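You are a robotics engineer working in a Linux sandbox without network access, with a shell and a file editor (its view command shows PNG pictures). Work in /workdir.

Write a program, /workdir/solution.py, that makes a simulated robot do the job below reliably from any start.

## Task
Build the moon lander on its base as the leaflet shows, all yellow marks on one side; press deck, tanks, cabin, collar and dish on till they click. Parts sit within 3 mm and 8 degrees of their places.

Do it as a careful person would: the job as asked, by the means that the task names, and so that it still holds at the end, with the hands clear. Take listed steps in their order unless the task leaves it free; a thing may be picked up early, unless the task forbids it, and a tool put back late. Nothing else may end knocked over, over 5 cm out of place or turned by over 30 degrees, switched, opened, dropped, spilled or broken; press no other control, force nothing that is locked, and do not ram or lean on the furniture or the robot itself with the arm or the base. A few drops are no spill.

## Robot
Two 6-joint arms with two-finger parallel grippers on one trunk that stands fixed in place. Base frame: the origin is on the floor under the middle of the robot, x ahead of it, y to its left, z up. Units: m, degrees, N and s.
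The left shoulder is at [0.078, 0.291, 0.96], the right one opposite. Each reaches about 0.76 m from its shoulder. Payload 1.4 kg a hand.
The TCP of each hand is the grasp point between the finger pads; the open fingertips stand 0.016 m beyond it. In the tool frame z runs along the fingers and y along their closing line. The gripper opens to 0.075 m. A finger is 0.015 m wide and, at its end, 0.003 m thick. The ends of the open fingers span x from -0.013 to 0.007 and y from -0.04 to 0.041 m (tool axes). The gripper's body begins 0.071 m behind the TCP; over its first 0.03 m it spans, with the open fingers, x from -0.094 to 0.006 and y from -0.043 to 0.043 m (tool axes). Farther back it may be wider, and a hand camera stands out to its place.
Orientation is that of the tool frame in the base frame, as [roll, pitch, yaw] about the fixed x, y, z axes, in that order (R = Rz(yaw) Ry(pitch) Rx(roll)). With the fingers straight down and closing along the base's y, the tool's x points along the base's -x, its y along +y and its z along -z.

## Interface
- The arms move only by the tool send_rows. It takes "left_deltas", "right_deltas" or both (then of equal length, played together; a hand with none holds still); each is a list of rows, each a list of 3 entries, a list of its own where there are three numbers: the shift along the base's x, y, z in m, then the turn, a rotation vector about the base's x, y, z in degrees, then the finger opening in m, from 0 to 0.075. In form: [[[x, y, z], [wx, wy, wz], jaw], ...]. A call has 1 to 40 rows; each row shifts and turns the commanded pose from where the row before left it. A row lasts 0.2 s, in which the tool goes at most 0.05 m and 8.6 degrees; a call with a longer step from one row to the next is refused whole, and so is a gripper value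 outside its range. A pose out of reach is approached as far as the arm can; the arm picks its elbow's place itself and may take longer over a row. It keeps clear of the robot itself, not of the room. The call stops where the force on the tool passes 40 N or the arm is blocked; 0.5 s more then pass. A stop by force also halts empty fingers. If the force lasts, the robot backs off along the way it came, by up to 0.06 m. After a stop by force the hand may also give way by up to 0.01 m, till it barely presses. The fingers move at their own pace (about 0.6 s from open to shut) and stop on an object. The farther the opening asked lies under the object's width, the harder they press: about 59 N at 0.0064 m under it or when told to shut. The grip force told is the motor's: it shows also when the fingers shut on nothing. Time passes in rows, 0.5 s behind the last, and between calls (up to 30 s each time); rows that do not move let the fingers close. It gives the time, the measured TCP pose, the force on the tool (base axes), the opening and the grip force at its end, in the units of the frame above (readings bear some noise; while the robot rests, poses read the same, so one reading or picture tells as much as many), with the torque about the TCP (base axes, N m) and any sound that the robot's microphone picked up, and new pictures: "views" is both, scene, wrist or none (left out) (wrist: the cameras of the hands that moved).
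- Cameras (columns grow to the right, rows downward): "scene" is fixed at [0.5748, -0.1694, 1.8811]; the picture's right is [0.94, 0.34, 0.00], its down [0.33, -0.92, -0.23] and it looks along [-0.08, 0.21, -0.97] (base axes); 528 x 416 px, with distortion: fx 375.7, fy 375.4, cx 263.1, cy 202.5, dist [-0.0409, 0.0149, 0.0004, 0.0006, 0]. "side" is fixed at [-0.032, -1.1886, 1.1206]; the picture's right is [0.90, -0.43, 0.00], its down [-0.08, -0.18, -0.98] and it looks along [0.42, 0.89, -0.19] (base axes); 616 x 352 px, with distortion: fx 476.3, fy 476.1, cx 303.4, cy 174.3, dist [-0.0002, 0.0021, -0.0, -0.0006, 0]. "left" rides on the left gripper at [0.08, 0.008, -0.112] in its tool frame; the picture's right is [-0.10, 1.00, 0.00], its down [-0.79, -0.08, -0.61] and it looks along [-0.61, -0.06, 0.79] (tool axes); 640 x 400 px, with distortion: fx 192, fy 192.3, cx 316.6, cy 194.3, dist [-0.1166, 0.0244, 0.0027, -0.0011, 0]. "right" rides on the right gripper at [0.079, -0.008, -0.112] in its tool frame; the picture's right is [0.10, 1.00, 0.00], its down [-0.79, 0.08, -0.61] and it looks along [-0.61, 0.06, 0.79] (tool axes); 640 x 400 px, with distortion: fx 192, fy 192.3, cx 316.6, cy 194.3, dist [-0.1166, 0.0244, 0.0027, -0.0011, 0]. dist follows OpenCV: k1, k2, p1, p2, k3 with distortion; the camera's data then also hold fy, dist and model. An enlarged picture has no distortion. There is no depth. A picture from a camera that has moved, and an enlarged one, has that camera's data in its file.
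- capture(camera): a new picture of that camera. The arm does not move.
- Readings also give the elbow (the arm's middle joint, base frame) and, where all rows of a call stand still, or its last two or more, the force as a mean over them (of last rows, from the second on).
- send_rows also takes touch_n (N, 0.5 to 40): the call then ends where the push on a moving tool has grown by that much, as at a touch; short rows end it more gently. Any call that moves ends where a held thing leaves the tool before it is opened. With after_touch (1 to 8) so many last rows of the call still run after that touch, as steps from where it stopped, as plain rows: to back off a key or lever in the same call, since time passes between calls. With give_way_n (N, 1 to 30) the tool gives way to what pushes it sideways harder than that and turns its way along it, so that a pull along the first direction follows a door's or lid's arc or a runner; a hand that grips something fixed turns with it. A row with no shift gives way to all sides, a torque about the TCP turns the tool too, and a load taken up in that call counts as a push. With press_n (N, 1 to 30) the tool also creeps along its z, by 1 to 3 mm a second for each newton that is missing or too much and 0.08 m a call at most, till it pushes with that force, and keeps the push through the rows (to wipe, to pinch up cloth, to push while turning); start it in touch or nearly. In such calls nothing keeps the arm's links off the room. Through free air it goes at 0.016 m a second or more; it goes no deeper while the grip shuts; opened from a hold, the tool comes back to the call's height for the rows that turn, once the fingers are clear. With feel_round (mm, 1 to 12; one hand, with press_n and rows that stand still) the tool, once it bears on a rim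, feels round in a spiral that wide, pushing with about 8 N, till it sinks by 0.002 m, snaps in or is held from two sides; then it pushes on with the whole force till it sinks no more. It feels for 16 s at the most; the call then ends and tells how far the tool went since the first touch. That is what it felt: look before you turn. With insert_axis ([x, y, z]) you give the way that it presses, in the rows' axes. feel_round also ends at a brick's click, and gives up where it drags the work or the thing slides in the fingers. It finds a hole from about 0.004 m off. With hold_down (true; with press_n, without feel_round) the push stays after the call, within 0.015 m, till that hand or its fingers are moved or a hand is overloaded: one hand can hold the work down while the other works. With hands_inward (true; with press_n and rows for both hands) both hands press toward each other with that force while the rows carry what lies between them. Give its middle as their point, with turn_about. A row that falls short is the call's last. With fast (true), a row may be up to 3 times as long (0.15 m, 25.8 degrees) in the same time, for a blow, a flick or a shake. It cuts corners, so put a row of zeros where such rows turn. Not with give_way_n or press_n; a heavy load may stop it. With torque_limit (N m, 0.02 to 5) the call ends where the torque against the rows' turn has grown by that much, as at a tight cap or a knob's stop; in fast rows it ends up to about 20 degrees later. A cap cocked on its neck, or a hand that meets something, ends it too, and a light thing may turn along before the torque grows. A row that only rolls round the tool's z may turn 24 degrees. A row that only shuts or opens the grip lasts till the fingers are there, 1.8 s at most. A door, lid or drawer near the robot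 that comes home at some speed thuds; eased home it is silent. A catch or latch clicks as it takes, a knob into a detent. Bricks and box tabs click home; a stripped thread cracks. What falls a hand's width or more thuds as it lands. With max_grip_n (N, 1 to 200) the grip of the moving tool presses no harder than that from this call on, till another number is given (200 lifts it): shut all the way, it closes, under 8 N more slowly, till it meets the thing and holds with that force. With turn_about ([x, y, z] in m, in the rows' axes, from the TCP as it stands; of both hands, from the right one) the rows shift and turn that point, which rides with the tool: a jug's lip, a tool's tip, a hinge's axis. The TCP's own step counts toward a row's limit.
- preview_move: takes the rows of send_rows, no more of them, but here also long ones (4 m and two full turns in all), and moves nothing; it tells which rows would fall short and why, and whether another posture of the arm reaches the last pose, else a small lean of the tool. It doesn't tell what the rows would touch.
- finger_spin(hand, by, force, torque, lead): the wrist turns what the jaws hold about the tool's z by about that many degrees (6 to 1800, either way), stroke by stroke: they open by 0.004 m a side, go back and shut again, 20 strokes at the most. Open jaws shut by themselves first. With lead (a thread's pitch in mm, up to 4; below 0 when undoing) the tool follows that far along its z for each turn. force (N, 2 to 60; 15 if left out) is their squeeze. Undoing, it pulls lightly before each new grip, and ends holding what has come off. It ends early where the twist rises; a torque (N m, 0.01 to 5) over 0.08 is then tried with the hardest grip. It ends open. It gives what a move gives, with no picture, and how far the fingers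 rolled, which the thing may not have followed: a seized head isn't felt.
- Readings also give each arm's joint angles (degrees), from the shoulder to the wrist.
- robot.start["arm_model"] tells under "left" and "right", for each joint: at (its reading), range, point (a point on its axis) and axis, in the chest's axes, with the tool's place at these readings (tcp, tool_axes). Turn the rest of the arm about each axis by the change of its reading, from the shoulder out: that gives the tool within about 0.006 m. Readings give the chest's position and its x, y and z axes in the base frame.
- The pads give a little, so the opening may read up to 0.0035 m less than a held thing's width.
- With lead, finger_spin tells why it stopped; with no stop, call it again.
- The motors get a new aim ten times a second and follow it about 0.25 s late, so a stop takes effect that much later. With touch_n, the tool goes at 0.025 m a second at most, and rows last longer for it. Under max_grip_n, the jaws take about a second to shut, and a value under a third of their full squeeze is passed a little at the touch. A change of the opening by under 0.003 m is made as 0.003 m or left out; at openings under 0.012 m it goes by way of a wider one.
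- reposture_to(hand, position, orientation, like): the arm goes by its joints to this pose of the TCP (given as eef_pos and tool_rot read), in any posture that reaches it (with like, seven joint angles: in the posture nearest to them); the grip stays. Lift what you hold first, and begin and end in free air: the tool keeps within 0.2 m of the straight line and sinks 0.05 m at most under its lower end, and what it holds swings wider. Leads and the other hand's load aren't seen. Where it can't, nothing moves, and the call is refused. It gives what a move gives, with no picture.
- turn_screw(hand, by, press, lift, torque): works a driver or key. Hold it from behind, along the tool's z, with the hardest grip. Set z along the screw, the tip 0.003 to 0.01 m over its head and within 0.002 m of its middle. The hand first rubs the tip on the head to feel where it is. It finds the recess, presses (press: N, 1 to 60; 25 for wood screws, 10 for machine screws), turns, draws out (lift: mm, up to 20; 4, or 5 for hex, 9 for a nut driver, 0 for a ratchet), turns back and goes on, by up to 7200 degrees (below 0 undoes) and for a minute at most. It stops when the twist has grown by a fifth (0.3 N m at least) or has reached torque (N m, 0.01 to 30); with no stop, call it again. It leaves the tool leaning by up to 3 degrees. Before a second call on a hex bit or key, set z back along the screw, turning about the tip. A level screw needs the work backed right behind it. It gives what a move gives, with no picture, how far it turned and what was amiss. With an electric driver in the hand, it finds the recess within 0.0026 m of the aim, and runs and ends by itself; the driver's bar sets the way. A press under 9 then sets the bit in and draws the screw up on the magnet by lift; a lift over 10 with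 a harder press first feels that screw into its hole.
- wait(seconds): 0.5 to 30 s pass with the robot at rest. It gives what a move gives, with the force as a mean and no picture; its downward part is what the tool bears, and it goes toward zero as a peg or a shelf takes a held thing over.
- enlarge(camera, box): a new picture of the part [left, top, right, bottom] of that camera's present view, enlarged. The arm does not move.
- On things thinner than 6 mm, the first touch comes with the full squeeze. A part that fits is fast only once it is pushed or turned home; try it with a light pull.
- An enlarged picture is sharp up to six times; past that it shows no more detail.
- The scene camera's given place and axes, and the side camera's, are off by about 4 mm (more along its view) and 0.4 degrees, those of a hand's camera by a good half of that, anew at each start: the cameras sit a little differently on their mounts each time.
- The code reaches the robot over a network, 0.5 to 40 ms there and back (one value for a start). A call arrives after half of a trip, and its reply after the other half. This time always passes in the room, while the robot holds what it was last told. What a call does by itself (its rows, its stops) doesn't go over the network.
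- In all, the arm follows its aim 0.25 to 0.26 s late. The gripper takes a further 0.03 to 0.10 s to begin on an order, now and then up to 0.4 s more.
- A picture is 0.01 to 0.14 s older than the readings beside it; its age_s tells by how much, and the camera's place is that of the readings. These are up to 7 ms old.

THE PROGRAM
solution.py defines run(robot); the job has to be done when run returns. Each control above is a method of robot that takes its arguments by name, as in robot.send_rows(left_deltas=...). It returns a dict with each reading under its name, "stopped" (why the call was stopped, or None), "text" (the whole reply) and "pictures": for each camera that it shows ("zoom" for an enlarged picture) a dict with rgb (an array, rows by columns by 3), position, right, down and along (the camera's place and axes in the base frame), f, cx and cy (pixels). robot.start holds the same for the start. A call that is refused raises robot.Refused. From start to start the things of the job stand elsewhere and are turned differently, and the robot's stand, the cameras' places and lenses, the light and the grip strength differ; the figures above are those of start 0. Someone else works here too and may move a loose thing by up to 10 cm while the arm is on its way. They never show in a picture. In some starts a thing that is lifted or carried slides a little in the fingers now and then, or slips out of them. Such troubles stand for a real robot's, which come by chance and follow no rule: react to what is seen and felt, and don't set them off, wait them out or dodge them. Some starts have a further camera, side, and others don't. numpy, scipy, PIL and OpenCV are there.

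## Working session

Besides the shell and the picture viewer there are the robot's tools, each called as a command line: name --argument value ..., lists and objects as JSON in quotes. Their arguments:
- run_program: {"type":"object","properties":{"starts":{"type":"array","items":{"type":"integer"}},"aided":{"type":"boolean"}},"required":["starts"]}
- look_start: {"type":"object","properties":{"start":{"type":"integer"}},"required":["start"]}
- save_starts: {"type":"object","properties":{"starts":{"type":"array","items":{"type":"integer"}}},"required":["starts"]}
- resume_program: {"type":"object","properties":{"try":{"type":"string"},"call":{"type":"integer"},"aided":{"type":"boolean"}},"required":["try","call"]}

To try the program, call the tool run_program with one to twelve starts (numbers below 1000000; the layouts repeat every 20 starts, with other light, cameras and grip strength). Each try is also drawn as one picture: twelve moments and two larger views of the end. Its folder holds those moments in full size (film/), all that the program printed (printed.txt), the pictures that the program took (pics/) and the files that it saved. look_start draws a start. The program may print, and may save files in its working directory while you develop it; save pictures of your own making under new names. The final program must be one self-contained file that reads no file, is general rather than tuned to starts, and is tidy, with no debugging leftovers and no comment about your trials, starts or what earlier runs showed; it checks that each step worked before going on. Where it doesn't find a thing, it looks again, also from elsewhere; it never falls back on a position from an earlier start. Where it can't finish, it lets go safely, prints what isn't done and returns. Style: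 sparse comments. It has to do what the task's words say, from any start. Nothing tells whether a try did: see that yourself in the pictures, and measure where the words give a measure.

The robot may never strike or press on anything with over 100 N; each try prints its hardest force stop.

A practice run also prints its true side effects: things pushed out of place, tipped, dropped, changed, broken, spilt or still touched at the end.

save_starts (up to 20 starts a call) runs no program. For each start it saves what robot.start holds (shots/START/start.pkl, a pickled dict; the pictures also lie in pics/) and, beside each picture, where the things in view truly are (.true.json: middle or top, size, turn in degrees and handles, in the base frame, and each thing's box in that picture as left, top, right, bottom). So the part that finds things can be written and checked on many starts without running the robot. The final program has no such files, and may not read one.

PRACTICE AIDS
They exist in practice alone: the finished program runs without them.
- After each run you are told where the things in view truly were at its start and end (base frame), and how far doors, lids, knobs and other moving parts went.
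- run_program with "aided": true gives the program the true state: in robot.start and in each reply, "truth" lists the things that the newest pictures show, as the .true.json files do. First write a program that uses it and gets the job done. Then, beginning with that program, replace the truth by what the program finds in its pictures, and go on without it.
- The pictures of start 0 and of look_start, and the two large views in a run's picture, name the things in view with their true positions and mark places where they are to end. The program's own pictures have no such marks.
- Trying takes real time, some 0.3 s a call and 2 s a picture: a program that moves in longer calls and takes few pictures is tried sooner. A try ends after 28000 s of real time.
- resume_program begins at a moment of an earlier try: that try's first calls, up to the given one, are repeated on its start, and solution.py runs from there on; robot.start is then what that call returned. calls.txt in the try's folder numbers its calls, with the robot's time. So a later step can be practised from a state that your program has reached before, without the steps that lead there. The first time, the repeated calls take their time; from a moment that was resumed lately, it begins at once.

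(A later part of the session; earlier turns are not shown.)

```bash
cd /workdir; cat src/c_models.py; cat src/d_view.py
```

```text
# ---------------------------------------------------------------- the kit, in mm
# A part's origin is the mouth of its socket, z points up and its yellow mark faces -x.

def line(*points):
    return np.array(points, float)


def mat_shape():
    s = Shape(3.0)
    s.block("mat", 160, 400, -2, 0)
    s.block("wood", 160, 400, -9, -2)
    for y in range(-380, 381, 20):
        y += (-0.15, 0.16, -0.31, 0, 0.31)[y // 20 % 5]
        s.mark(line((-140, y, 0), (140, y, 0)), EZ, kind=Shape.RIDGE, closed=False)
    for x in range(-140, 141, 20):
        s.mark(line((x, -380, 0), (x, 380, 0)), EZ, kind=Shape.RIDGE, closed=False)
    s.mark(rect(6.7, 57.4, 0, -149.6, 323.2), EZ, "label")
    return s.finish()


def base_shape():
    s = Shape(1.5)
    s.block("dark", 97.4, 94.8, 0, 12.5, x=-6.4)
    s.block("moon", 89.5, 91.8, 12.5, 15.3, x=-0.7)
    s.lathe("dark", (13, 15.3), (13, 23.6))
    s.lathe("dark", (8.95, 23.6), (8.95, 55.9), (8, 57.8))
    s.block("dark", 4, 6, 57.8, 73.7, chamfer=1.1)
    s.block("dark", 3, 6, 15.3, 21.4, x=-77, chamfer=0.9)
    s.mark(rect(5.1, 35.2, 12.6, -97.1), EZ, "yellow")
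    return s.finish()


def rack_shape():
    s = Shape(1.5)
    s.block("wood", 9.9, 89.9, 0, 53.8)
    for y in (-72, -24, 24, 72):
        s.block("wood", 2.8, 2.8, 53.8, 60, y=y, chamfer=0.7)
    return s.finish()


def bell_shape():
    s = Shape()
    s.lathe("dark", (25.1, 0), (24.7, 5.3))
    s.lathe("dark", (23.5, 5.3), (22, 11))
    s.lathe("dark", (20.8, 11), (15.1, 24))
    s.lathe("chrome", (15.1, 24), (15.1, 33.7))
    s.mark(ring(9.45, 33.7), EZ)
    return s.finish()


def tank_shape(colour):
    s = Shape()
    s.lathe(colour, (10.9, 0), (12.75, 2.5), (13.08, 3.3), (13.08, 20.5), (12.57, 22), (10.74, 25), (7.77, 27), (3, 28))
    s.band("chrome", 13.08, 10.8, 13.9)
    s.mark(ring(4.3, 0), -EZ)
    return s.finish()


def collar_shape():
    s = Shape()
    s.lathe("copper", (14.1, 0), (14.1, 13.15))
    s.lathe("chrome", (3, 13.15), (3, 19.9), (2.04, 21.2), n=16)
    s.band("dark", 14.1, 3.86, 5.82)
    s.mark(ring(4.3, 0), -EZ, "dark")
    return s.finish()


def dish_shape():
    s = Shape()
    s.lathe("chrome", (10, 0), (10, 12))
    s.lathe("white", (10, 12), (18.5, 15.6), (19.1, 25.1))
    s.mark(ring(17.5, 25.1), EZ)
    return s.finish()


def rover_shape():
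    s = Shape()
    s.block("white", 17, 8, 0, 17.7)
    for x, side in itertools.product((-11, 0, 11), (-1, 1)):
        s.rod("dark", 4.5, (x, side * 8, 4.66), (x, side * 11.05, 4.66), 16)
    s.mark(rect(14.1, 6.6, 18.35), EZ, "red")
    return s.finish()


KNEE, ANKLE = np.array([19.15, 0, 4.75]), np.array([38.05, 0, -50])


def leg_shape():
    s = Shape()
    s.block("chrome", 7.85, 7.85, 0, 13.75, cut=1.37)
    s.mark(rect(3.5, 3.5, 13.75), EZ)
    s.mark(rect(3.5, 3.5, 0), -EZ)
    middle = KNEE + 0.52 * (ANKLE - KNEE)
    s.rod("chrome", 2.2, (7, 0, 6.5), KNEE)
    s.rod("gold", 2.96, KNEE, middle)
    s.rod("chrome", 2.03, middle, ANKLE)
    s.lathe("gold", (7.95, -54), (10, -51.1), (10, -50.3), x=ANKLE[0])
    return s.finish()


def wing_shape():
    s = Shape()
    s.block("chrome", 7.9, 8.9, 0, 13.75, cut=1.46)
    s.mark(rect(3.4, 3.4, 13.75), EZ)
    s.block("chrome", 5.1, 2.86, 0, 2.7, x=13)
    s.block("blue", 31, 21.95, 0, 2, x=49.1)
    for x in np.linspace(18.1, 80.1, 7)[1:-1]:
        s.mark(line((x, -21.95, 2), (x, 21.95, 2)), EZ, kind=Shape.RIDGE, closed=False)
    for y in (-11, 0, 11):
        s.mark(line((18.1, y, 2), (80.1, y, 2)), EZ, kind=Shape.RIDGE, closed=False)
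    return s.finish()


def deck_shape():
    s = Shape()
    corner = 1 / np.cos(np.pi / 8)
    s.lathe("gold", (61.8 * corner, 0), (61.8 * corner, 10.2), n=8, phase=0.5)
    s.lathe("grey", (61.3 * corner, 10.2), (61.3 * corner, 12.1), n=8, phase=0.5)
    s.block("dark", 16.9, 16.9, 12.1, 41.75, cut=3)
    s.block("dark", 4, 7, 41.75, 51, chamfer=1.2)
    for k, colour in enumerate(("white", "orange") * 2):
        x, y, _ = turn(EZ, 90 * k) @ [40, 0, 0]
        s.lathe(colour, (4, 12.1), (4, 18.7), (2.77, 19.9), n=16, x=x, y=y)
        s.mark(ring(8.9, 12.2, 24, x, y), EZ, colour)
        s.block("chrome", 3.03, 3.03, 12.1, 21.7, x=52, chamfer=0.9, spin=45 + 90 * k)
    s.mark(rect(2.9, 15.9, 12.2, -58), EZ, "yellow")
    return s.finish()


def cabin_shape():
    s = Shape()
    corner = 1 / np.cos(np.pi / 12)
    s.lathe("cream", (27.1 * corner, 0), (27.1 * corner, 23.9), (17.07 * corner, 40), n=12, phase=0.5)
    s.lathe("cream", (4.1, 40), (4.1, 45.3), (2.8, 46.85), n=16)
    s.block("dark", 6.9, 56, 0, 4.76)
    for y in (-41.05, 41.05):
        s.block("dark", 3, 3, 4.76, 16, y=y, chamfer=0.9)
    window = line((-24.9, -4, 27.7), (-24.9, 4, 27.7), (-20.2, 4, 35.3), (-20.2, -4, 35.3))
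    for a in (-30, 0, 30):
        s.mark(spun(window, a), spun(line(-0.85, 0, 0.53), a), "dark")
    s.mark(line((-27.3, -6, 2.2), (-27.3, 6, 2.2), (-27.3, 6, 20.3), (-27.3, -6, 20.3)), -EX, "yellow")
    return s.finish()


# ---------------------------------------------------------------- pictures and edge fitting

class View:
    """A picture with its camera; T takes camera axes (right, down, along) to the world."""

    def __init__(self, picture, T=None):
        self.rgb = picture["rgb"]
        self.size = np.array(self.rgb.shape[1::-1])
        self.f = np.array([picture["f"], picture.get("fy", picture["f"])], float)
        self.c = np.array([picture["cx"], picture["cy"]], float) - 0.5
        self.dist = np.array(picture.get("dist", np.zeros(5)), float)
        u, _, vt = np.linalg.svd(np.array([picture["right"], picture["down"], picture["along"]]).T)
        self.given = frame(u @ vt, picture["position"])
        self.T = self.given if T is None else T
        self.blurs, self.riders = {}, []

    @property
    def matrix(self):
        return np.array([[self.f[0], 0, self.c[0]], [0, self.f[1], self.c[1]], [0, 0, 1]])

    def around(self, points, border):
        """The part of the view that holds the points."""
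        uv = self.pixels(points)
        low = (uv.min(0) - border).clip(0, self.size - 16).astype(int)
        high = (uv.max(0) + border).clip(low + 16, self.size).astype(int)
        view = copy.copy(self)
        view.rgb, view.size, view.c, view.blurs = self.rgb[low[1]:high[1], low[0]:high[0]], high - low, self.c - low, {}
        return view

    def halved(self):
        view = copy.copy(self)
        view.size, view.f, view.c, view.blurs = self.size // 2, self.f / 2, (self.c - 0.5) / 2, {}
        view.rgb = cv2.resize(self.rgb[:2 * view.size[1], :2 * view.size[0]], view.size.tolist(), interpolation=cv2.INTER_AREA)
        return view

    def pixels(self, points):
        local = (points - self.T[:3, 3]) @ self.T[:3, :3]
        depth = np.maximum(local[..., 2], 1e-4)
        x, y = (local[..., 0] / depth).clip(-3, 3), (local[..., 1] / depth).clip(-3, 3)
        if self.dist.any():
            k1, k2, p1, p2, k3 = self.dist
            r2 = x * x + y * y
            gain = 1 + r2 * (k1 + r2 * (k2 + r2 * k3))
            x, y = x * gain + 2 * p1 * x * y + p2 * (r2 + 2 * x * x), y * gain + p1 * (r2 + 2 * y * y) + 2 * p2 * x * y
        return np.where(local[..., 2:] > 0.005, np.stack([x, y], -1) * self.f + self.c, -1e4)

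    def rays(self, pixels):
        """Directions in the camera's own axes."""
        xy = (np.asarray(pixels, float).reshape(-1, 2) - self.c) / self.f
        if self.dist.any() and len(xy):
            xy = cv2.undistortPointsIter(xy[:, None], np.eye(3), self.dist, None, None,
                                         (cv2.TERM_CRITERIA_COUNT, 20, 0))[:, 0]
        return unit(np.c_[xy, np.ones(len(xy))])

    def on_plane(self, pixels, z):
        rays = self.rays(pixels) @ self.T[:3, :3].T
        return self.T[:3, 3] + rays * (z - self.T[2, 3]) / np.minimum(rays[:, 2:], -1e-3)

    def inside(self, pixels, border=4):
        return np.all((pixels >= border) & (pixels <= self.size - 1 - border), -1)

    def blurred(self, sigma):
        if sigma not in self.blurs:
            self.blurs[sigma] = cv2.GaussianBlur(np.log(self.rgb.astype(np.float32) + 20), (0, 0), sigma)
        return self.blurs[sigma]

    def grain(self, sigma):
        """Direction of the edges at each pixel as a doubled angle, of length 1 where they are clear."""
        if ("grain", sigma) not in self.blurs:
            if sigma:
                grain = cv2.GaussianBlur(self.grain(0), (0, 0), sigma)
            else:
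                gx, gy = (cv2.Sobel(self.blurred(0.8), -1, *d, scale=1 / 4) for d in ((1, 0), (0, 1)))
                xx, xy, yy = (gx * gx).sum(2), (gx * gy).sum(2), (gy * gy).sum(2)
                grain = np.dstack([xx - yy, 2 * xy]) / (xx + yy + 0.15 ** 2)[..., None]
            self.blurs["grain", sigma] = grain
        return self.blurs["grain", sigma]


def take_picture(robot, camera, lens, points=None, margin=0.01):
    """The camera's whole view, or an enlarged one that holds the points; lens tells where they lie in it."""
    if points is None:
        return View(robot("capture", camera=camera)["pictures"][camera])
    uv = lens.pixels(points).clip(0, lens.size)
    border = margin * lens.f[0] / norm(points.mean(0) - lens.T[:3, 3])
    half = np.clip(((np.ptp(uv, axis=0) / 2 + border) / lens.size).max(), 1 / 12, 0.45) * lens.size
    middle = ((uv.min(0) + uv.max(0)) / 2).clip(half, lens.size - half)
    box = [int(round(v)) for v in np.r_[middle - half, middle + half]]
    return View(robot("enlarge", camera=camera, box=box)["pictures"]["zoom"])


def sample(image, pixels):
    flat = np.ascontiguousarray(pixels, np.float32).reshape(-1, 2)
    rows = np.pad(flat, ((0, -len(flat) % 1024 or 1024), (0, 0))).reshape(-1, 1024, 2)
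    values = cv2.remap(image, rows, None, cv2.INTER_LINEAR, borderMode=cv2.BORDER_REPLICATE)
    return values.reshape((-1,) + image.shape[2:])[:len(flat)].reshape(pixels.shape[:-1] + image.shape[2:])


def visible_edges(view, shape, T, others=(), spacing=4.0):
    """Indices, pixels and picture normals of the shape's edge points that the view should show."""
    eye = apply(inv(T), view.T[:3, 3])
    look = unit(eye - shape.points)
    a, b = np.sum(look * shape.face_a, 1), np.sum(look * shape.face_b, 1)
    k = np.flatnonzero((a * b < 0) | ((shape.kind > 0) & (np.minimum(a, b) > 0.04)))
    uv = view.pixels(apply(T, shape.points[k]))
    along = view.pixels(apply(T, shape.points[k] + 0.1 * shape.spans[k])) - uv
    keep = view.inside(uv) & (shape.lot[k] * spacing < 10 * norm(along))
    k, uv, along = k[keep], uv[keep], unit(along[keep])
    normal = along @ [[0, 1], [-1, 0]]
    beside = view.pixels(apply(T, shape.points[k] + MM * np.cross(shape.face_a[k], unit(shape.spans[k])))) - uv
    keep = (shape.kind[k] != Shape.RIDGE) | (abs(np.sum(beside * normal, 1)) > 0.5)
    k, uv, normal = k[keep], uv[keep], normal[keep]
    keep = ~shape.hides(eye, shape.points[k] + 0.2 * MM * look[k], -0.02 * MM)
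    for other, U, grow in [*others, *((other, view.T @ U, grow) for other, U, grow in view.riders)]:
        live = np.flatnonzero(keep)
        back = inv(U)
        keep[live] = ~other.hides(apply(back, view.T[:3, 3]), apply(back @ T, shape.points[k[live]]), grow)
    return k[keep], uv[keep], normal[keep]


def edge_profiles(view, uv, normal, ridge, reach):
    """Edge strength, from 0 to 1, at steps across each edge point."""
    step = 1 if reach <= 12 else 2
    offsets = np.arange(-np.ceil(reach / step) - 2, np.ceil(reach / step) + 3) * step
    across = uv[:, None] + offsets[:, None] * normal[:, None]
    aside = 1.5 * step * normal[:, None] @ [[0, 1], [-1, 0]]
    image = view.blurred(0.8 * step)
    left, right = sample(image, across - aside), sample(image, across + aside)
    tone = (left + right + sample(image, across)) / 3
    slope = norm(tone[:, 3:-1] - tone[:, 1:-3])
    slope = np.maximum(slope - 0.5 * norm(left - right)[:, 2:-2], 0) / 0.12
    grey = tone.mean(2)
    crest = (grey[:, 2:-2] - np.maximum(grey[:, :-4], grey[:, 4:]) / 2 - (grey[:, :-4] + grey[:, 4:]) / 4) / 0.025
    strength = np.where(ridge[:, None], np.maximum(crest, 0), slope) * view.inside(across[:, 2:-2], 2)
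    return offsets[2:-2], strength


@dataclass
class Matches:
    """Edge points of a shape, each with the plane through the camera on which the picture shows it."""
    view: View
    index: np.ndarray
    points: np.ndarray
    planes: np.ndarray
    weight: np.ndarray
    expected: int

    def residual(self, T, camera):
        """Misses in pixels, and their change with a twist of the shape and of the camera."""
        P = apply(T, self.points)
        offset = P - camera[:3, 3]
        m = self.planes @ camera[:3, :3].T * (self.view.f[0] / norm(offset))[:, None]
        return np.sum(m * offset, 1), np.c_[m, np.cross(P - T[:3, 3], m)], -np.c_[m, np.cross(offset, m)]


def match_edges(view, shape, T, reach, others=(), spacing=4.0, seen=None):
    k, uv, normal = seen or visible_edges(view, shape, T, others, spacing)
    offsets, strength = edge_profiles(view, uv, normal, shape.kind[k] == Shape.RIDGE, reach + 1)
    mid = strength[:, 1:-1]
    peak = (mid >= strength[:, :-2]) & (mid > strength[:, 2:]) & (mid > 0.3)
    merit = peak * mid / (1 + mid) * np.exp(-(offsets[1:-1] / reach) ** 2)
    found = np.flatnonzero(merit.max(1, initial=0) > 0)
    best = merit[found].argmax(1) + 1
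    a, b, c = (strength[found, best + i] for i in (-1, 0, 1))
    shift = offsets[best] + (offsets[1] - offsets[0]) * 0.5 * (a - c) / (a - 2 * b + c)
    at = uv[found] + shift[:, None] * normal[found]
    planes = unit(np.cross(view.rays(at), view.rays(at + normal[found] @ [[0, 1], [-1, 0]])))
    return Matches(view, k[found], shape.points[k[found]], planes, b * b / (1 + b * b), len(k))


def soft(residual, scale):
    return 1 / (1 + (residual / scale) ** 2) ** 2


@dataclass
class Sight:
    """A shape in a view. With a pose of its own it stays there, and the camera is what is sought."""
    view: View
    shape: Shape
    others: list = field(default_factory=list)
    T: np.ndarray = None
    spacing: float = 4.0

    def place(self, X):
        if self.T is None:
            return X
        self.view.T = X
        return self.T

    def edges(self, X):
        return visible_edges(self.view, self.shape, self.place(X), self.others, self.spacing)

    def matches(self, X, reach, seen=None):
        return match_edges(self.view, self.shape, self.place(X), reach, seen=seen or self.edges(X))

    def residual(self, matches, X):
        r, by_shape, by_camera = matches.residual(self.place(X), self.view.T)
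        return r, by_shape if self.T is None else by_camera

    def flow(self, X, count):
        """Some edge points, their directions, and how they move in the picture with a twist."""
        k, uv, normal = self.edges(X)
        keep = np.flatnonzero(self.shape.kind[k] != Shape.RIDGE)
        keep = keep[np.linspace(0, len(keep) - 1, min(count, len(keep))).astype(int)]
        P, uv, (nx, ny) = apply(self.place(X), self.shape.points[k[keep]]), uv[keep], normal[keep].T
        moves = np.concatenate([np.broadcast_to(np.eye(3)[:, None], (3,) + P.shape),
                                np.cross(np.eye(3)[:, None], P - X[:3, 3])]) * (1e-4 if self.T is None else -1e-4)
        return uv, np.stack([nx * nx - ny * ny, 2 * nx * ny], 1), (self.view.pixels(P + moves) - uv) / 1e-4


def spread(shift, degrees):
    return np.diag(np.r_[np.broadcast_to(shift, 3) * MM, np.radians(np.broadcast_to(degrees, 3))])


def hinged(T, pivot, shift, degrees):
    """The spread of a pose T that may shift along, and turn about, the axes of a pivot."""
    R = pivot[:3, :3]
    return np.block([[R, np.cross(R.T, T[:3, 3] - pivot[:3, 3]).T], [0 * R, R]]) @ spread(shift, degrees)


def search(sights, X, root, keep=3):
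    """The poses near X, within the spread root, at which the edges agree best with the pictures."""
    rng = np.random.default_rng(0)
    flows = [(s.view,) + s.flow(X, 160) for s in sights]
    flows = [(view, uv, way, np.tensordot(root.T, flow, 1)) for view, uv, way, flow in flows if len(uv) > 5]
    if not flows:
        return [X]
    gain = np.sqrt(max((flow ** 2).sum((0, 2)).mean() for *_, flow in flows))
    tries = rng.normal(size=(2000, root.shape[1])) * rng.uniform(0.3, 1.5, (2000, 1))
    for blur in [b for b in (8, 4, 2) if b < gain / 2.5] + [1]:
        for _ in range(2):
            merit = sum(np.einsum("tpc,pc->t", sample(view.grain(blur), uv + np.tensordot(tries, flow, 1)), way)
                        for view, uv, way, flow in flows)
            merit = merit / max(merit.max(), 1e-6) - 0.008 * (tries ** 2).sum(1)
            best = tries[np.argsort(-merit)[:40]]
            step = rng.normal(size=(15,) + best.shape) * min(1.2 * blur / gain, 0.5) * rng.uniform(0.3, 2, (15, 40, 1))
            tries = np.vstack([best, (best + step).reshape(-1, best.shape[1])])
    chosen = []
    for t in best:
        if len(chosen) < keep and all(max(norm(np.tensordot(t - u, f[3], 1)).mean() for f in flows) > 3 for u in chosen):
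            chosen.append(t)
    return [nudged(X, root @ t) for t in chosen]


@dataclass
class Fit:
    T: np.ndarray
    score: float
    count: int
    cov: np.ndarray
    strain: float


def refine(sights, X, prior, root, reaches=(6, 3, 2)):
    """Moves X till the edges lie on those of the pictures; root spans what may differ from the prior pose."""
    back = np.linalg.pinv(root)
    H = np.eye(root.shape[1])
    for reach in reaches:
        matches = [s.matches(X, reach) for s in sights]
        for _ in range(4):
            z = back @ between(prior, X)
            H, g = np.eye(len(z)), z.copy()
            for s, m in zip(sights, matches):
                r, J = s.residual(m, X)
                J, w = J @ root, m.weight * soft(r, 0.6 * reach) * 0.5
                H, g = H + (J.T * w) @ J, g + (J.T * w) @ r
            X = nudged(prior, root @ (z - np.linalg.solve(H, g)))
    good = sum((m.weight * soft(s.residual(m, X)[0], 2.0)).sum() for s, m in zip(sights, matches))
    count = sum(m.expected for m in matches)
    z = back @ between(prior, X)
    return Fit(X, good / max(count, 30), count, root @ np.linalg.inv(H) @ root.T, float(z @ z))


def fit(sights, prior, root, keep=3):
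    fits = [refine(sights, X, prior, root) for X in search(sights, prior, root, keep)]
    best = max(fits, key=lambda f: f.score - 0.002 * f.strain)
    for s in sights:
        s.place(best.T)
    log_fit(sights, prior, root, best)  #DEV
    return best


def seek(sights, prior, root):
    """A fit that looks farther afield where the first one is not convincing."""
    found = fit(sights, prior, root)
    if found.score < 0.5:
        found = max(found, fit(sights, prior, 2.5 * root), key=lambda f: f.score - 0.03 * (f is not found))
    return found
```

```bash
cd /workdir; cat al.py; python al.py 018_start65 | tail -30; cat dev.py
```

```text
# al.py run [from to]: one line per move
import sys,glob,re
a,b=(float(v) for v in (sys.argv[2:4]+['0','1e9'][len(sys.argv[2:4]):]))
for f in sorted(glob.glob(f'/workdir/runs/{sys.argv[1]}*/out.txt')):
  print('##',f.split('/')[-2]);n=0;cur=''
  def flush():
    global cur,n
    if n: cur+=f' a{n}'
    n=0
  for l in open(f):
    l=re.sub(r' +',' ',l.strip()).replace('[ ','[').replace(' ]',']').replace('. ',' ').replace('.]',']')
    m=re.match(r'([\d.]+) (.*)',l)
    if not m:
        if 'Error' in l or l.startswith('dev.'): cur+='\n'+l
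        continue
    t,l=float(m[1]),m[2]
    if not a<=t<=b: continue
    if l.startswith('=='):
        flush();w=l.split(' q ');g=re.findall(r'\[(.*?)\]',w[1]);x=w[0][3:].replace(' left',' L').replace(' right',' R').replace('hand over','HO').replace('set down','SD')
        cur+=('\n' if ' pick' in x else ' |')+f'{t:.0f} '+(x if ' pick' in x else re.sub(r'^(\w+ tank|\w+) ','',x))+(f' z[{g[2]}] c{l.split()[-1]}' if ' fit' in x else '')
    elif l.startswith('miss'): n+=1
    elif l.startswith('NOTE sunk'): flush();w=l.split();cur+=f' s({w[4]},{w[6]},{w[8]})'
    elif l.startswith('pushed'): flush();cur+=' p'+l.split()[1]
    elif l.startswith('REPLY'): flush();cur+=' SNAP' if 'snap' in l else ' <'+l[6:].split('[')[-1][1:70]+'>'
    elif l.startswith('STUDY') and re.search(r'(p\d+|SNAP)$',cur) and not cur.endswith('p6'): cur+=' ='+re.findall(r'\[(.*?)\]',l)[0].replace(' ',',')
    elif l.startswith('CHECK'): flush();cur+=' C'+l[5:].replace(' ',',')
    elif l.startswith(('HITCH','NOTE','cpu')): flush();cur+=f'\n   {t:.0f} '+l.replace(' < advance < build','')[:150]
  flush();print(cur.strip())
474 leg pick L 3.9 |500 fit L 0.0 z[0 -0.8 -0.6] c372 a4 s(-1.2,0.1,0.8) p6 s(-0.2,-0.1,-9.6) p4 =0.17,0.2,-0 C,leg,0.66,417,[1,2]
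539 leg pick R 13.5 |561 HO L 11.2 |595 fit L 3.5 z[0.8 -0 -0.6] c430 a8 s(-0.5,0.5,-5.0) p4 =0.27,-0.38,-0.54 C,leg,0.77,264,[1.3,0.5]
636 orange tank pick L 1.0 |655 fit L 0.6 z[0.8 -0 -0.6] c482 a8 s(-0.8,-0.1,-1.3) p6 s(-0.1,-0.1,-7.0) p13 SNAP p19 =-0.31,0.1,0.07
702 orange tank pick L 5.0 |719 SD L 4.9
732 orange tank pick R 0.8 |756 fit R 0.2 z[0.7 0 -0.8] c559 a5 s(-0.2,-0.0,-2.8) p13 SNAP p19 =0.14,0.09,0.03
795 white tank pick R 0.4 |809 fit R 0.9 z[0.5 0 -0.9] c600 a5 s(-0.4,0.4,-2.9) p13 SNAP p19 =-0.23,-0.1,0.04
847 white tank pick L 7.6 |868 SD L 7.6
881 white tank pick R 3.6 |904 fit R 2.4 z[0.7 -0 -0.7] c661 a6 s(-2.3,0.2,-0.1) s(-1.0,0.2,-0.2) s(-1.0,0.3,-0.2) p6 s(-0.9,0.2,-0.2) a9 s(-2.1,-0.3,-0.4) s(0.5,3.5,-7.8) a2 s(0.2,0.2,-9.0) p13 SNAP p19 =0.82,-3.92,-2.05
986 cabin pick L 4.3 |1012 SD L 4.3
1024 cabin pick R 0.3 |1046 fit R 0.0 z[0.6 0.3 -0.8] c776 a5 s(-1.2,-0.3,-0.5) p6 s(0.7,-0.1,-7.7) SNAP p13 =0.32,0.14,0.44
1085 wing pick L 7.4 |1110 HO R 7.3 |1151 fit R 0.4 z[-0.2 -1 0] c844 a7 s(0.3,0.1,-1.3) p6 s(0.3,0.5,-11.0) p4 =-0.35,0.54,0.17 C,wing,0.75,922,[1.1,4.8]
1194 wing pick R 8.0 |1209 HO L 8.0 |1236 fit L 0.6 z[-0.1 1 -0] c910 a6 s(-0.4,-1.0,-0.5) p6 s(-0.5,0.4,-10.6) p4 =-0.25,-0.5,0.59 C,wing,0.73,690,[4.7,4.3]
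   1272 HITCH fit < advance < <lambda> < persist the wing did not stay on its seat
   1289 NOTE base 0.77 [0.4 0.1 0 -0 -0 0.3]
   1289 NOTE survey 3 loose []
   1289 HITCH next_move < advance < <lambda> < persist there is no way on with the wing
   1298 NOTE base 0.77 [0.4 0.1 0 -0 -0 0.3]
   1298 NOTE survey 3 loose []
   1298 HITCH next_move < advance < <lambda> < persist there is no way on with the wing
   1308 NOTE base 0.77 [0.4 0.2 0 -0 -0 0.3]
   1308 NOTE survey 3 loose []
   1308 HITCH next_move < advance < <lambda> < persist there is no way on with the wing
   1317 NOTE base 0.77 [0.4 0.2 0 -0 -0 0.3]
   1317 NOTE survey 3 loose []
   1317 HITCH next_move < advance < <lambda> < persist there is no way on with the wing
   1327 NOTE base 0.77 [0.4 0.2 0 -0 -0 0.3]
   1327 NOTE survey 3 loose []
   1327 HITCH next_move < advance < <lambda> < persist there is no way on with the wing
   1327 NOTE aborted
   1327 cpu 147 real 1728 MB 428
import glob,pickle,sys,time,os,json
for _k in('OMP_NUM_THREADS','OPENBLAS_NUM_THREADS'): os.environ[_k]='1'
from PIL import Image
for _f in sorted(glob.glob('/workdir/src/*.py')): exec(compile(open(_f).read(),_f,'exec'))
np.set_printoptions(precision=4,suppress=True,linewidth=200)
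def load(name):
    d=pickle.load(open(name+'.pkl','rb'));d['rgb']=np.array(Image.open(name+'.png').convert('RGB'));return d
def overlay(view,items,others=(),scale=1,gain=1.4,col=(255,0,255),spacing=3):
    im=cv2.resize(np.clip(view.rgb*float(gain),0,255).astype(np.uint8),None,fx=scale,fy=scale,interpolation=cv2.INTER_CUBIC)
    for it in items:
        sh,T=it[:2]
        k,uv,n=visible_edges(view,sh,T,[o for o in others if o[1] is not T],spacing/scale)
        for u in np.round((uv+.5)*scale-.5).astype(int): im[u[1],u[0]]=it[2] if len(it)>2 else col
    return im
def montage(ims,out,cols=2):
    h=max(i.shape[0] for i in ims);w=max(i.shape[1] for i in ims);rows=-(-len(ims)//cols)
    M=np.zeros((h*rows,w*cols,3),np.uint8)
    for j,im in enumerate(ims): M[j//cols*h:j//cols*h+im.shape[0],j%cols*w:j%cols*w+im.shape[1]]=im
    Image.fromarray(M).save(out)

TRUE={'engine bell':'bell','landing leg':'leg','solar wing':'wing','moon rover':'rover','descent deck':'deck','orange lander tank':'orange tank','white lander tank':'white tank','crew cabin':'cabin','docking collar':'collar','dish antenna':'dish'}
def true_part(t):
    k=KINDS[TRUE[t['name']]]
    R=turn(EZ,t['yaw']+(90 if k.name in('deck','cabin') else 0))@turn(EX,t['tilt'])
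    return Thing(k.shape,frame(R,np.array(t['centre'])-R@k.shape.centre),k)
def mat_at(s):
    c={12:(.466,-.10),14:(.465,.08),17:(.413,-.03)}.get(s%20) or pickle.load(open('/workdir/mats.pkl','rb'))[s%20][:2,3]
    return frame(p=[*c,.749])
def true_world(s):
    from tr import truth
    M=mat_at(s);w=World(Thing(MAT,M),Thing(BASE,M@frame(p=[.03,0,0])),Thing(RACK,M@frame(p=[.115,-.27,0])))
    w.parts=[true_part(t) for t in truth(s%20)]
    w.clutter=[box_thing((0,-.3,0),(.01,.25,.25),M@frame(turn(EY,35),[.19,0,-.009]))]
    return w

cv2.setNumThreads(1)
class LOG: f=None;t=0;n=0;t0=time.time()
def log(*a):
    if LOG.f: print(f'{LOG.t:6.1f}',*a,file=LOG.f,flush=True)
def start_log(): LOG.f=open('out.txt','w');os.makedirs('dbg',exist_ok=True)
def log_reply(arm,r):
    LOG.t=r.get('time_s',LOG.t);ex=[l for l in r['text'].split('\n') if not l.startswith(("stops so far",'left_','right_','chest','time_s','left joints allow','right joints allow','truth'))]
    if arm in('capture','enlarge'): ex=[l for l in ex if 'heard' in l]
    if ex or r.get('stopped'): log('  REPLY',arm,r.get('stopped'),ex)
def keep(obj,name):
    for v in (obj if isinstance(obj,(list,tuple)) else obj.values() if isinstance(obj,dict) else [obj]):
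        if isinstance(v,View): v.blurs={}
    pickle.dump(obj,open(name,'wb'))

NAMES={MAT:'mat',BASE:'base',RACK:'rack',PALM:'palm',CAMERA:'camera',FINGERS[1]:'f1',FINGERS[-1]:'f-1',**{k.shape:n for n,k in KINDS.items()}}
SHAPES={n:s for s,n in NAMES.items()}
def log_fit(sights,prior,root,best):
    if not LOG.f or 'judged' in (sys._getframe(2).f_code.co_name,): return
    LOG.n+=1;d=between(prior,best.T);nm=lambda L:[(NAMES[s],T,g) for s,T,g in L if s in NAMES]
    log(f'  fit#{LOG.n}','+'.join(NAMES[s.shape] for s in sights),'cam' if sights[0].T is not None else 'obj',f'score {best.score:.2f} n {best.count} strain {best.strain:.1f}',np.round(d[:3]/MM,1),np.round(np.degrees(d[3:]),1))
    views=list({id(s.view):s.view for s in sights}.values())
    if views[0].size[0]>700: return
    S=[(views.index(s.view),NAMES[s.shape],nm(s.others),s.T,s.spacing) for s in sights]
    V=[dict(png=cv2.imencode('.webp',v.rgb,[cv2.IMWRITE_WEBP_QUALITY,97])[1],f=v.f,c=v.c,dist=v.dist,T=v.T,size=v.size,given=v.given,riders=nm(v.riders)) for v in views]
    pickle.dump((V,S,prior,root,best.T),open(f'dbg/{LOG.n}.pkl','wb'))
def load_fit(run,n):
    V,S,prior,root,X=pickle.load(open(glob.glob(f'/workdir/runs/{run}*/dbg/{n}.pkl')[0],'rb'));views=[];un=lambda L:[(SHAPES[s],T,g) for s,T,g in L]
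    for d in V:
        v=View.__new__(View);v.__dict__.update(d);v.rgb=cv2.imdecode(d['png'],1);v.blurs={};v.riders=un(d['riders']);views.append(v)
    return [Sight(views[i],SHAPES[n],un(o),T,sp) for i,n,o,T,sp in S],prior,root,X
def draw_fit(sights,X,gain=1.5,im=None,col=(255,0,255),which=0):
    v=sights[which].view
    if im is None: im=np.clip(v.rgb*float(gain),0,255).astype(np.uint8)
    for s in sights:
        if s.view is v:
            for u in np.round(s.edges(X)[1]).astype(int): im[u[1]:u[1]+2,u[0]:u[0]+2]=col
    return im

def log_follow(arm,before,way,aim,motor,n,hold):
    if LOG.f:
        with open('moves.txt','a') as f: print(LOG.t,arm.side,n,hold,*np.r_[before,way,aim,motor,arm.q].round(3),file=f)
        log('  follow',arm.name,'step',np.round(motor-before,2),'miss',np.round(arm.q-motor,2))

import traceback
class _P(pickle.Pickler):
    def persistent_id(s,o):
        if isinstance(o,Shape) and o in NAMES: return ('s',NAMES[o])
        if isinstance(o,Kind): return ('k',o.name)
        if isinstance(o,Controls): return ('c','')
        if isinstance(o,Plan): return ('n','')
def checkpoint(job):
    if LOG.f:
        for a in job.arms: a.lens.rgb=None;a.lens.blurs={}
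        _P(open(f'dbg/state{job.robot.calls}.pkl','wb')).dump(job)
def restore(robot,path):
    C=Controls(robot) if robot else None
    class U(pickle.Unpickler):
        def persistent_load(s,i): return SHAPES[i[1]] if i[0]=='s' else {**KINDS,**{k.name:k for k in FIXTURES}}[i[1]] if i[0]=='k' else C if i[0]=='c' else None
    job=U(open(glob.glob(path)[0],'rb')).load()
    if isinstance(job,Job):
        job.__dict__={**dict(stuck=[],amiss=[],upset=False),**job.__dict__,'stuck':[]};job.world.__dict__.setdefault('doubted',[])
    if C: C.calls=int(path.split('state')[-1][:-4])
    return job
class Abort(Exception): pass
def log_hitch(job):
    log('HITCH',' < '.join(f'{f.name}' for f in traceback.extract_tb(sys.exc_info()[2])[::-1]),sys.exc_info()[1]);LOG.h=getattr(LOG,'h',0)+1
    if LOG.h>=getattr(LOG,'maxh',6): raise Abort()
def log_survey(whole,w):
    if LOG.f:
        log('NOTE survey',len(w.loose()),'loose',[(p.kind.name,round(float(p.score),2)) for p in w.loose() if getattr(p,'score',9)<1.15]);whole.blurs={}
        cv2.imwrite(f'dbg/survey{int(LOG.t)}.jpg',overlay(whole,[(p.shape,p.T) for p in w.parts],[(t.shape,t.T,0) for t in (w.rack,w.base)],gain=1.1)[...,::-1]);whole.blurs={}
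        _P(open(f'dbg/survey{int(LOG.t)}.pkl','wb')).dump(whole)
def finish(job): job.put_away();job.clear_off();print(job.left_to_do())
def dev_run(robot,state=None,maxh=6,then=None):
    import resource
    start_log();LOG.maxh=maxh
    try:
        if state: 
            job=restore(robot,f'/workdir/runs/{state[0]}*/dbg/state{state[1]}.pkl')
            if then: then(job)
            else: job.build()
            finish(job)
        else: run(robot)
    except Abort: log("NOTE aborted")
    except Exception: log(traceback.format_exc())
    log('cpu',round(time.process_time()),'real',round(time.time()-LOG.t0),'MB',resource.getrusage(0).ru_maxrss//1024)
```

```bash
cd /workdir; cat lg.sh; ./lg.sh 018_start65 1236 1275 | cut -c1-200 | tail -50; cat sf.py
```

```text
#!/bin/bash
# lg.sh run [from to] : condensed log
f=$(ls -d /workdir/runs/$1*/out.txt | head -1)
awk -v a=${2:-0} -v b=${3:-99999} '($1 ~ /^[0-9.]+$/ && $1+0>=a && $1+0<=b) || (b==99999 && $1 !~ /^[0-9.]+$/)' $f | sed -E 's/ +/ /g; s/\[ /[/g; s/ \]/]/g; s/\. / /g; s/\.\]/]/g' | grep -v " obj score.*SURV" | head -${N:-45} | cut -c1-${W:-170}
1241.9 follow left step [21.08 69.33 -32.06 -74.08 83.58 53.51] miss [0.12 -0.76 0.83 -0.13 -0.54 0.49]
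1241.9 fit#567 mat+base+rack+deck cam score 0.53 n 1116 strain 14.5 [0.1 5.1 -2.4] [0 -0.6 -0.6]
1241.9 vantage 5.3 83 [26 26 58 67 75 -26]
1241.9 route right spare 2.0 rows 19 [0 0] [0 0]
1247.7 follow right step [81.3 51.5 -56.09 -7.59 -15.03 -25.85] miss [0.32 0.61 -1.39 -0.06 0.04 -0.3]
1247.7 fit#568 mat+base+rack+deck cam score 0.50 n 239 strain 1.3 [-0.6 1 0.5] [0.1 -0.1 0.4]
1247.7 fit#569 mat+base+rack+deck cam score 0.49 n 246 strain 0.3 [-1.3 1.3 0.7] [0.1 -0.2 0.4]
1247.7 fit#570 cabin cam score 0.65 n 211 strain 5.5 [-1.7 -1.7 -0.8] [0.6 0.2 -0.1]
1247.7 fit#571 cabin cam score 0.83 n 272 strain 0.7 [0.3 0.7 -0.4] [-0.1 0.1 -0.2]
1247.7 fit#572 wing+wing obj score 0.58 n 577 strain 7.1 [1.7 0.4 0.3] [-2.5 -5.7 -1.3]
1247.7 STUDY [-0.63 -0.09 39.28] [6.2 -2.1 -2.5] F [-1.5 1.5 1.2] grip [39.2 -22.9 2]
1247.7 miss [-2.07 2.89] height 28.1 turned 7.1
1250.5 follow left step [0.5 -0.45 -3.76 15.73 2.6 6.99] miss [0.09 0.23 0.48 -0.79 0.08 0.1]
1250.5 fit#573 cabin cam score 0.75 n 87 strain 0.7 [-0.6 -0.2 -1.2] [-0.1 -0.1 -0]
1250.5 fit#574 cabin cam score 0.82 n 307 strain 0.2 [0.2 0.4 0.1] [-0 0.1 -0.1]
1250.5 fit#575 wing+wing obj score 0.86 n 522 strain 8.7 [-0 1.4 0.3] [2.5 6.4 1.3]
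1250.5 STUDY [-1.66 -1.61 16.62] [-6.4 2.3 1.5] F [-0.5 1.4 0.3] grip [40 -24 0.8]
1250.5 miss [-2.06 2.12] height 5.4 turned 7.0
1252.7 follow left step [-0.36 4.34 -0.28 -15.81 -1.36 -6.92] miss [0.03 -0.06 -0.12 -0.07 -0.39 0.1]
1252.7 fit#576 cabin cam score 0.75 n 100 strain 0.4 [-0.5 -0 0.9] [-0.1 -0.1 0]
1252.7 fit#577 cabin cam score 0.81 n 438 strain 0.1 [-0.1 0.2 0.1] [-0.1 -0 0]
1252.7 fit#578 wing+wing obj score 0.87 n 539 strain 0.1 [-0.3 -0.2 0] [0.1 0.1 -0.1]
1252.7 STUDY [2.66 0.07 23.11] [0.2 -0.2 -0.4] F [1.1 -0.5 -0.8] grip [39.8 -23.7 0.8]
1252.7 miss [-0.95 -1.57] height 11.9 turned 0.5
1254.5 follow left step [-0.2 0.45 0 0 0 0] miss [0.01 -0.22 0.16 -0.13 -0.18 0.08]
1254.5 fit#579 cabin cam score 0.78 n 87 strain 0.8 [1.4 0.9 0.2] [0 0.1 0.1]
1254.5 fit#580 cabin cam score 0.80 n 418 strain 0.1 [0.2 0.1 -0.2] [-0 0 0]
1254.5 fit#581 wing+wing obj score 0.87 n 546 strain 0.1 [-0.3 -0.2 -0] [-0 -0 -0.1]
1254.5 STUDY [-0.04 1.61 20.06] [-0.1 -0.1 -0.2] F [0.2 -0.8 -0.1] grip [39.6 -23.3 0.8]
1254.5 miss [0.84 0.83] height 8.9 turned 0.2
1256.4 follow left step [0.18 0 0 0 0 0] miss [0.03 0.03 -0.01 -0.09 -0.16 0.02]
1256.4 fit#582 cabin cam score 0.81 n 83 strain 0.3 [-0.5 -0.4 -0.4] [-0 -0 -0]
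1256.4 play 0.06 0.04
1256.4 fit#583 cabin cam score 0.82 n 413 strain 0.0 [-0.1 0 0] [-0 -0 0]
1256.4 fit#584 wing+wing obj score 0.86 n 515 strain 0.2 [-0.5 -0.6 -0] [-0 -0 -0]
1256.4 STUDY [2.6 -0.21 19.97] [-0 -0.1 -0.5] F [0.5 -1.6 0.3] grip [39.1 -22.9 0.9]
1256.4 miss [-0.98 -1.81] height 8.8 turned 0.5
1258.3 follow left step [-0.24 0 0 0 0 0] miss [0.03 0.1 -0.06 -0.07 -0.11 0.05]
1258.3 fit#585 cabin cam score 0.80 n 85 strain 0.4 [0.7 0.3 0.3] [0 0.1 0]
1258.3 play 0.07 0.01
1258.3 fit#586 cabin cam score 0.82 n 405 strain 0.1 [-0.1 0.1 0.3] [0 0 -0.1]
1258.3 fit#587 wing+wing obj score 0.87 n 548 strain 0.1 [0.4 0.3 -0] [-0.1 -0.1 -0]
1258.3 STUDY [0.15 1.62 19.92] [-0.1 -0.2 -0.2] F [1 -0.6 -0.3] grip [39.4 -23.2 0.9]
1258.3 miss [0.87 0.62] height 8.7 turned 0.3
1261.3 follow left step [0 1.48 0 0 0 0] miss [0.01 -0.51 -0.05 -0.06 -0.18 0.2]
# sf.py run cols scale n[+m] ...   draws logged fits; suffix r = raw, w = second (watcher) view
from dev import *
run,cols,scale=sys.argv[1],int(sys.argv[2]),float(sys.argv[3]);ims=[]
for a in sys.argv[4:]:
    im=None
    for n,col in zip(a.split('+'),((255,0,255),(255,255,0),(0,255,0))):
        S,prior,root,X=load_fit(run,n.rstrip('rw'));k=-('w' in n);im=draw_fit(S,X,im=im,col=col,which=k) if 'r' not in n else np.clip(S[k].view.rgb*1.5,0,255).astype(np.uint8)
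    cv2.putText(im,a,(4,18),0,.6,(255,255,255),2);ims.append(cv2.resize(im,None,fx=scale,fy=scale,interpolation=cv2.INTER_AREA))
montage(ims,'v/a.png',cols)
```

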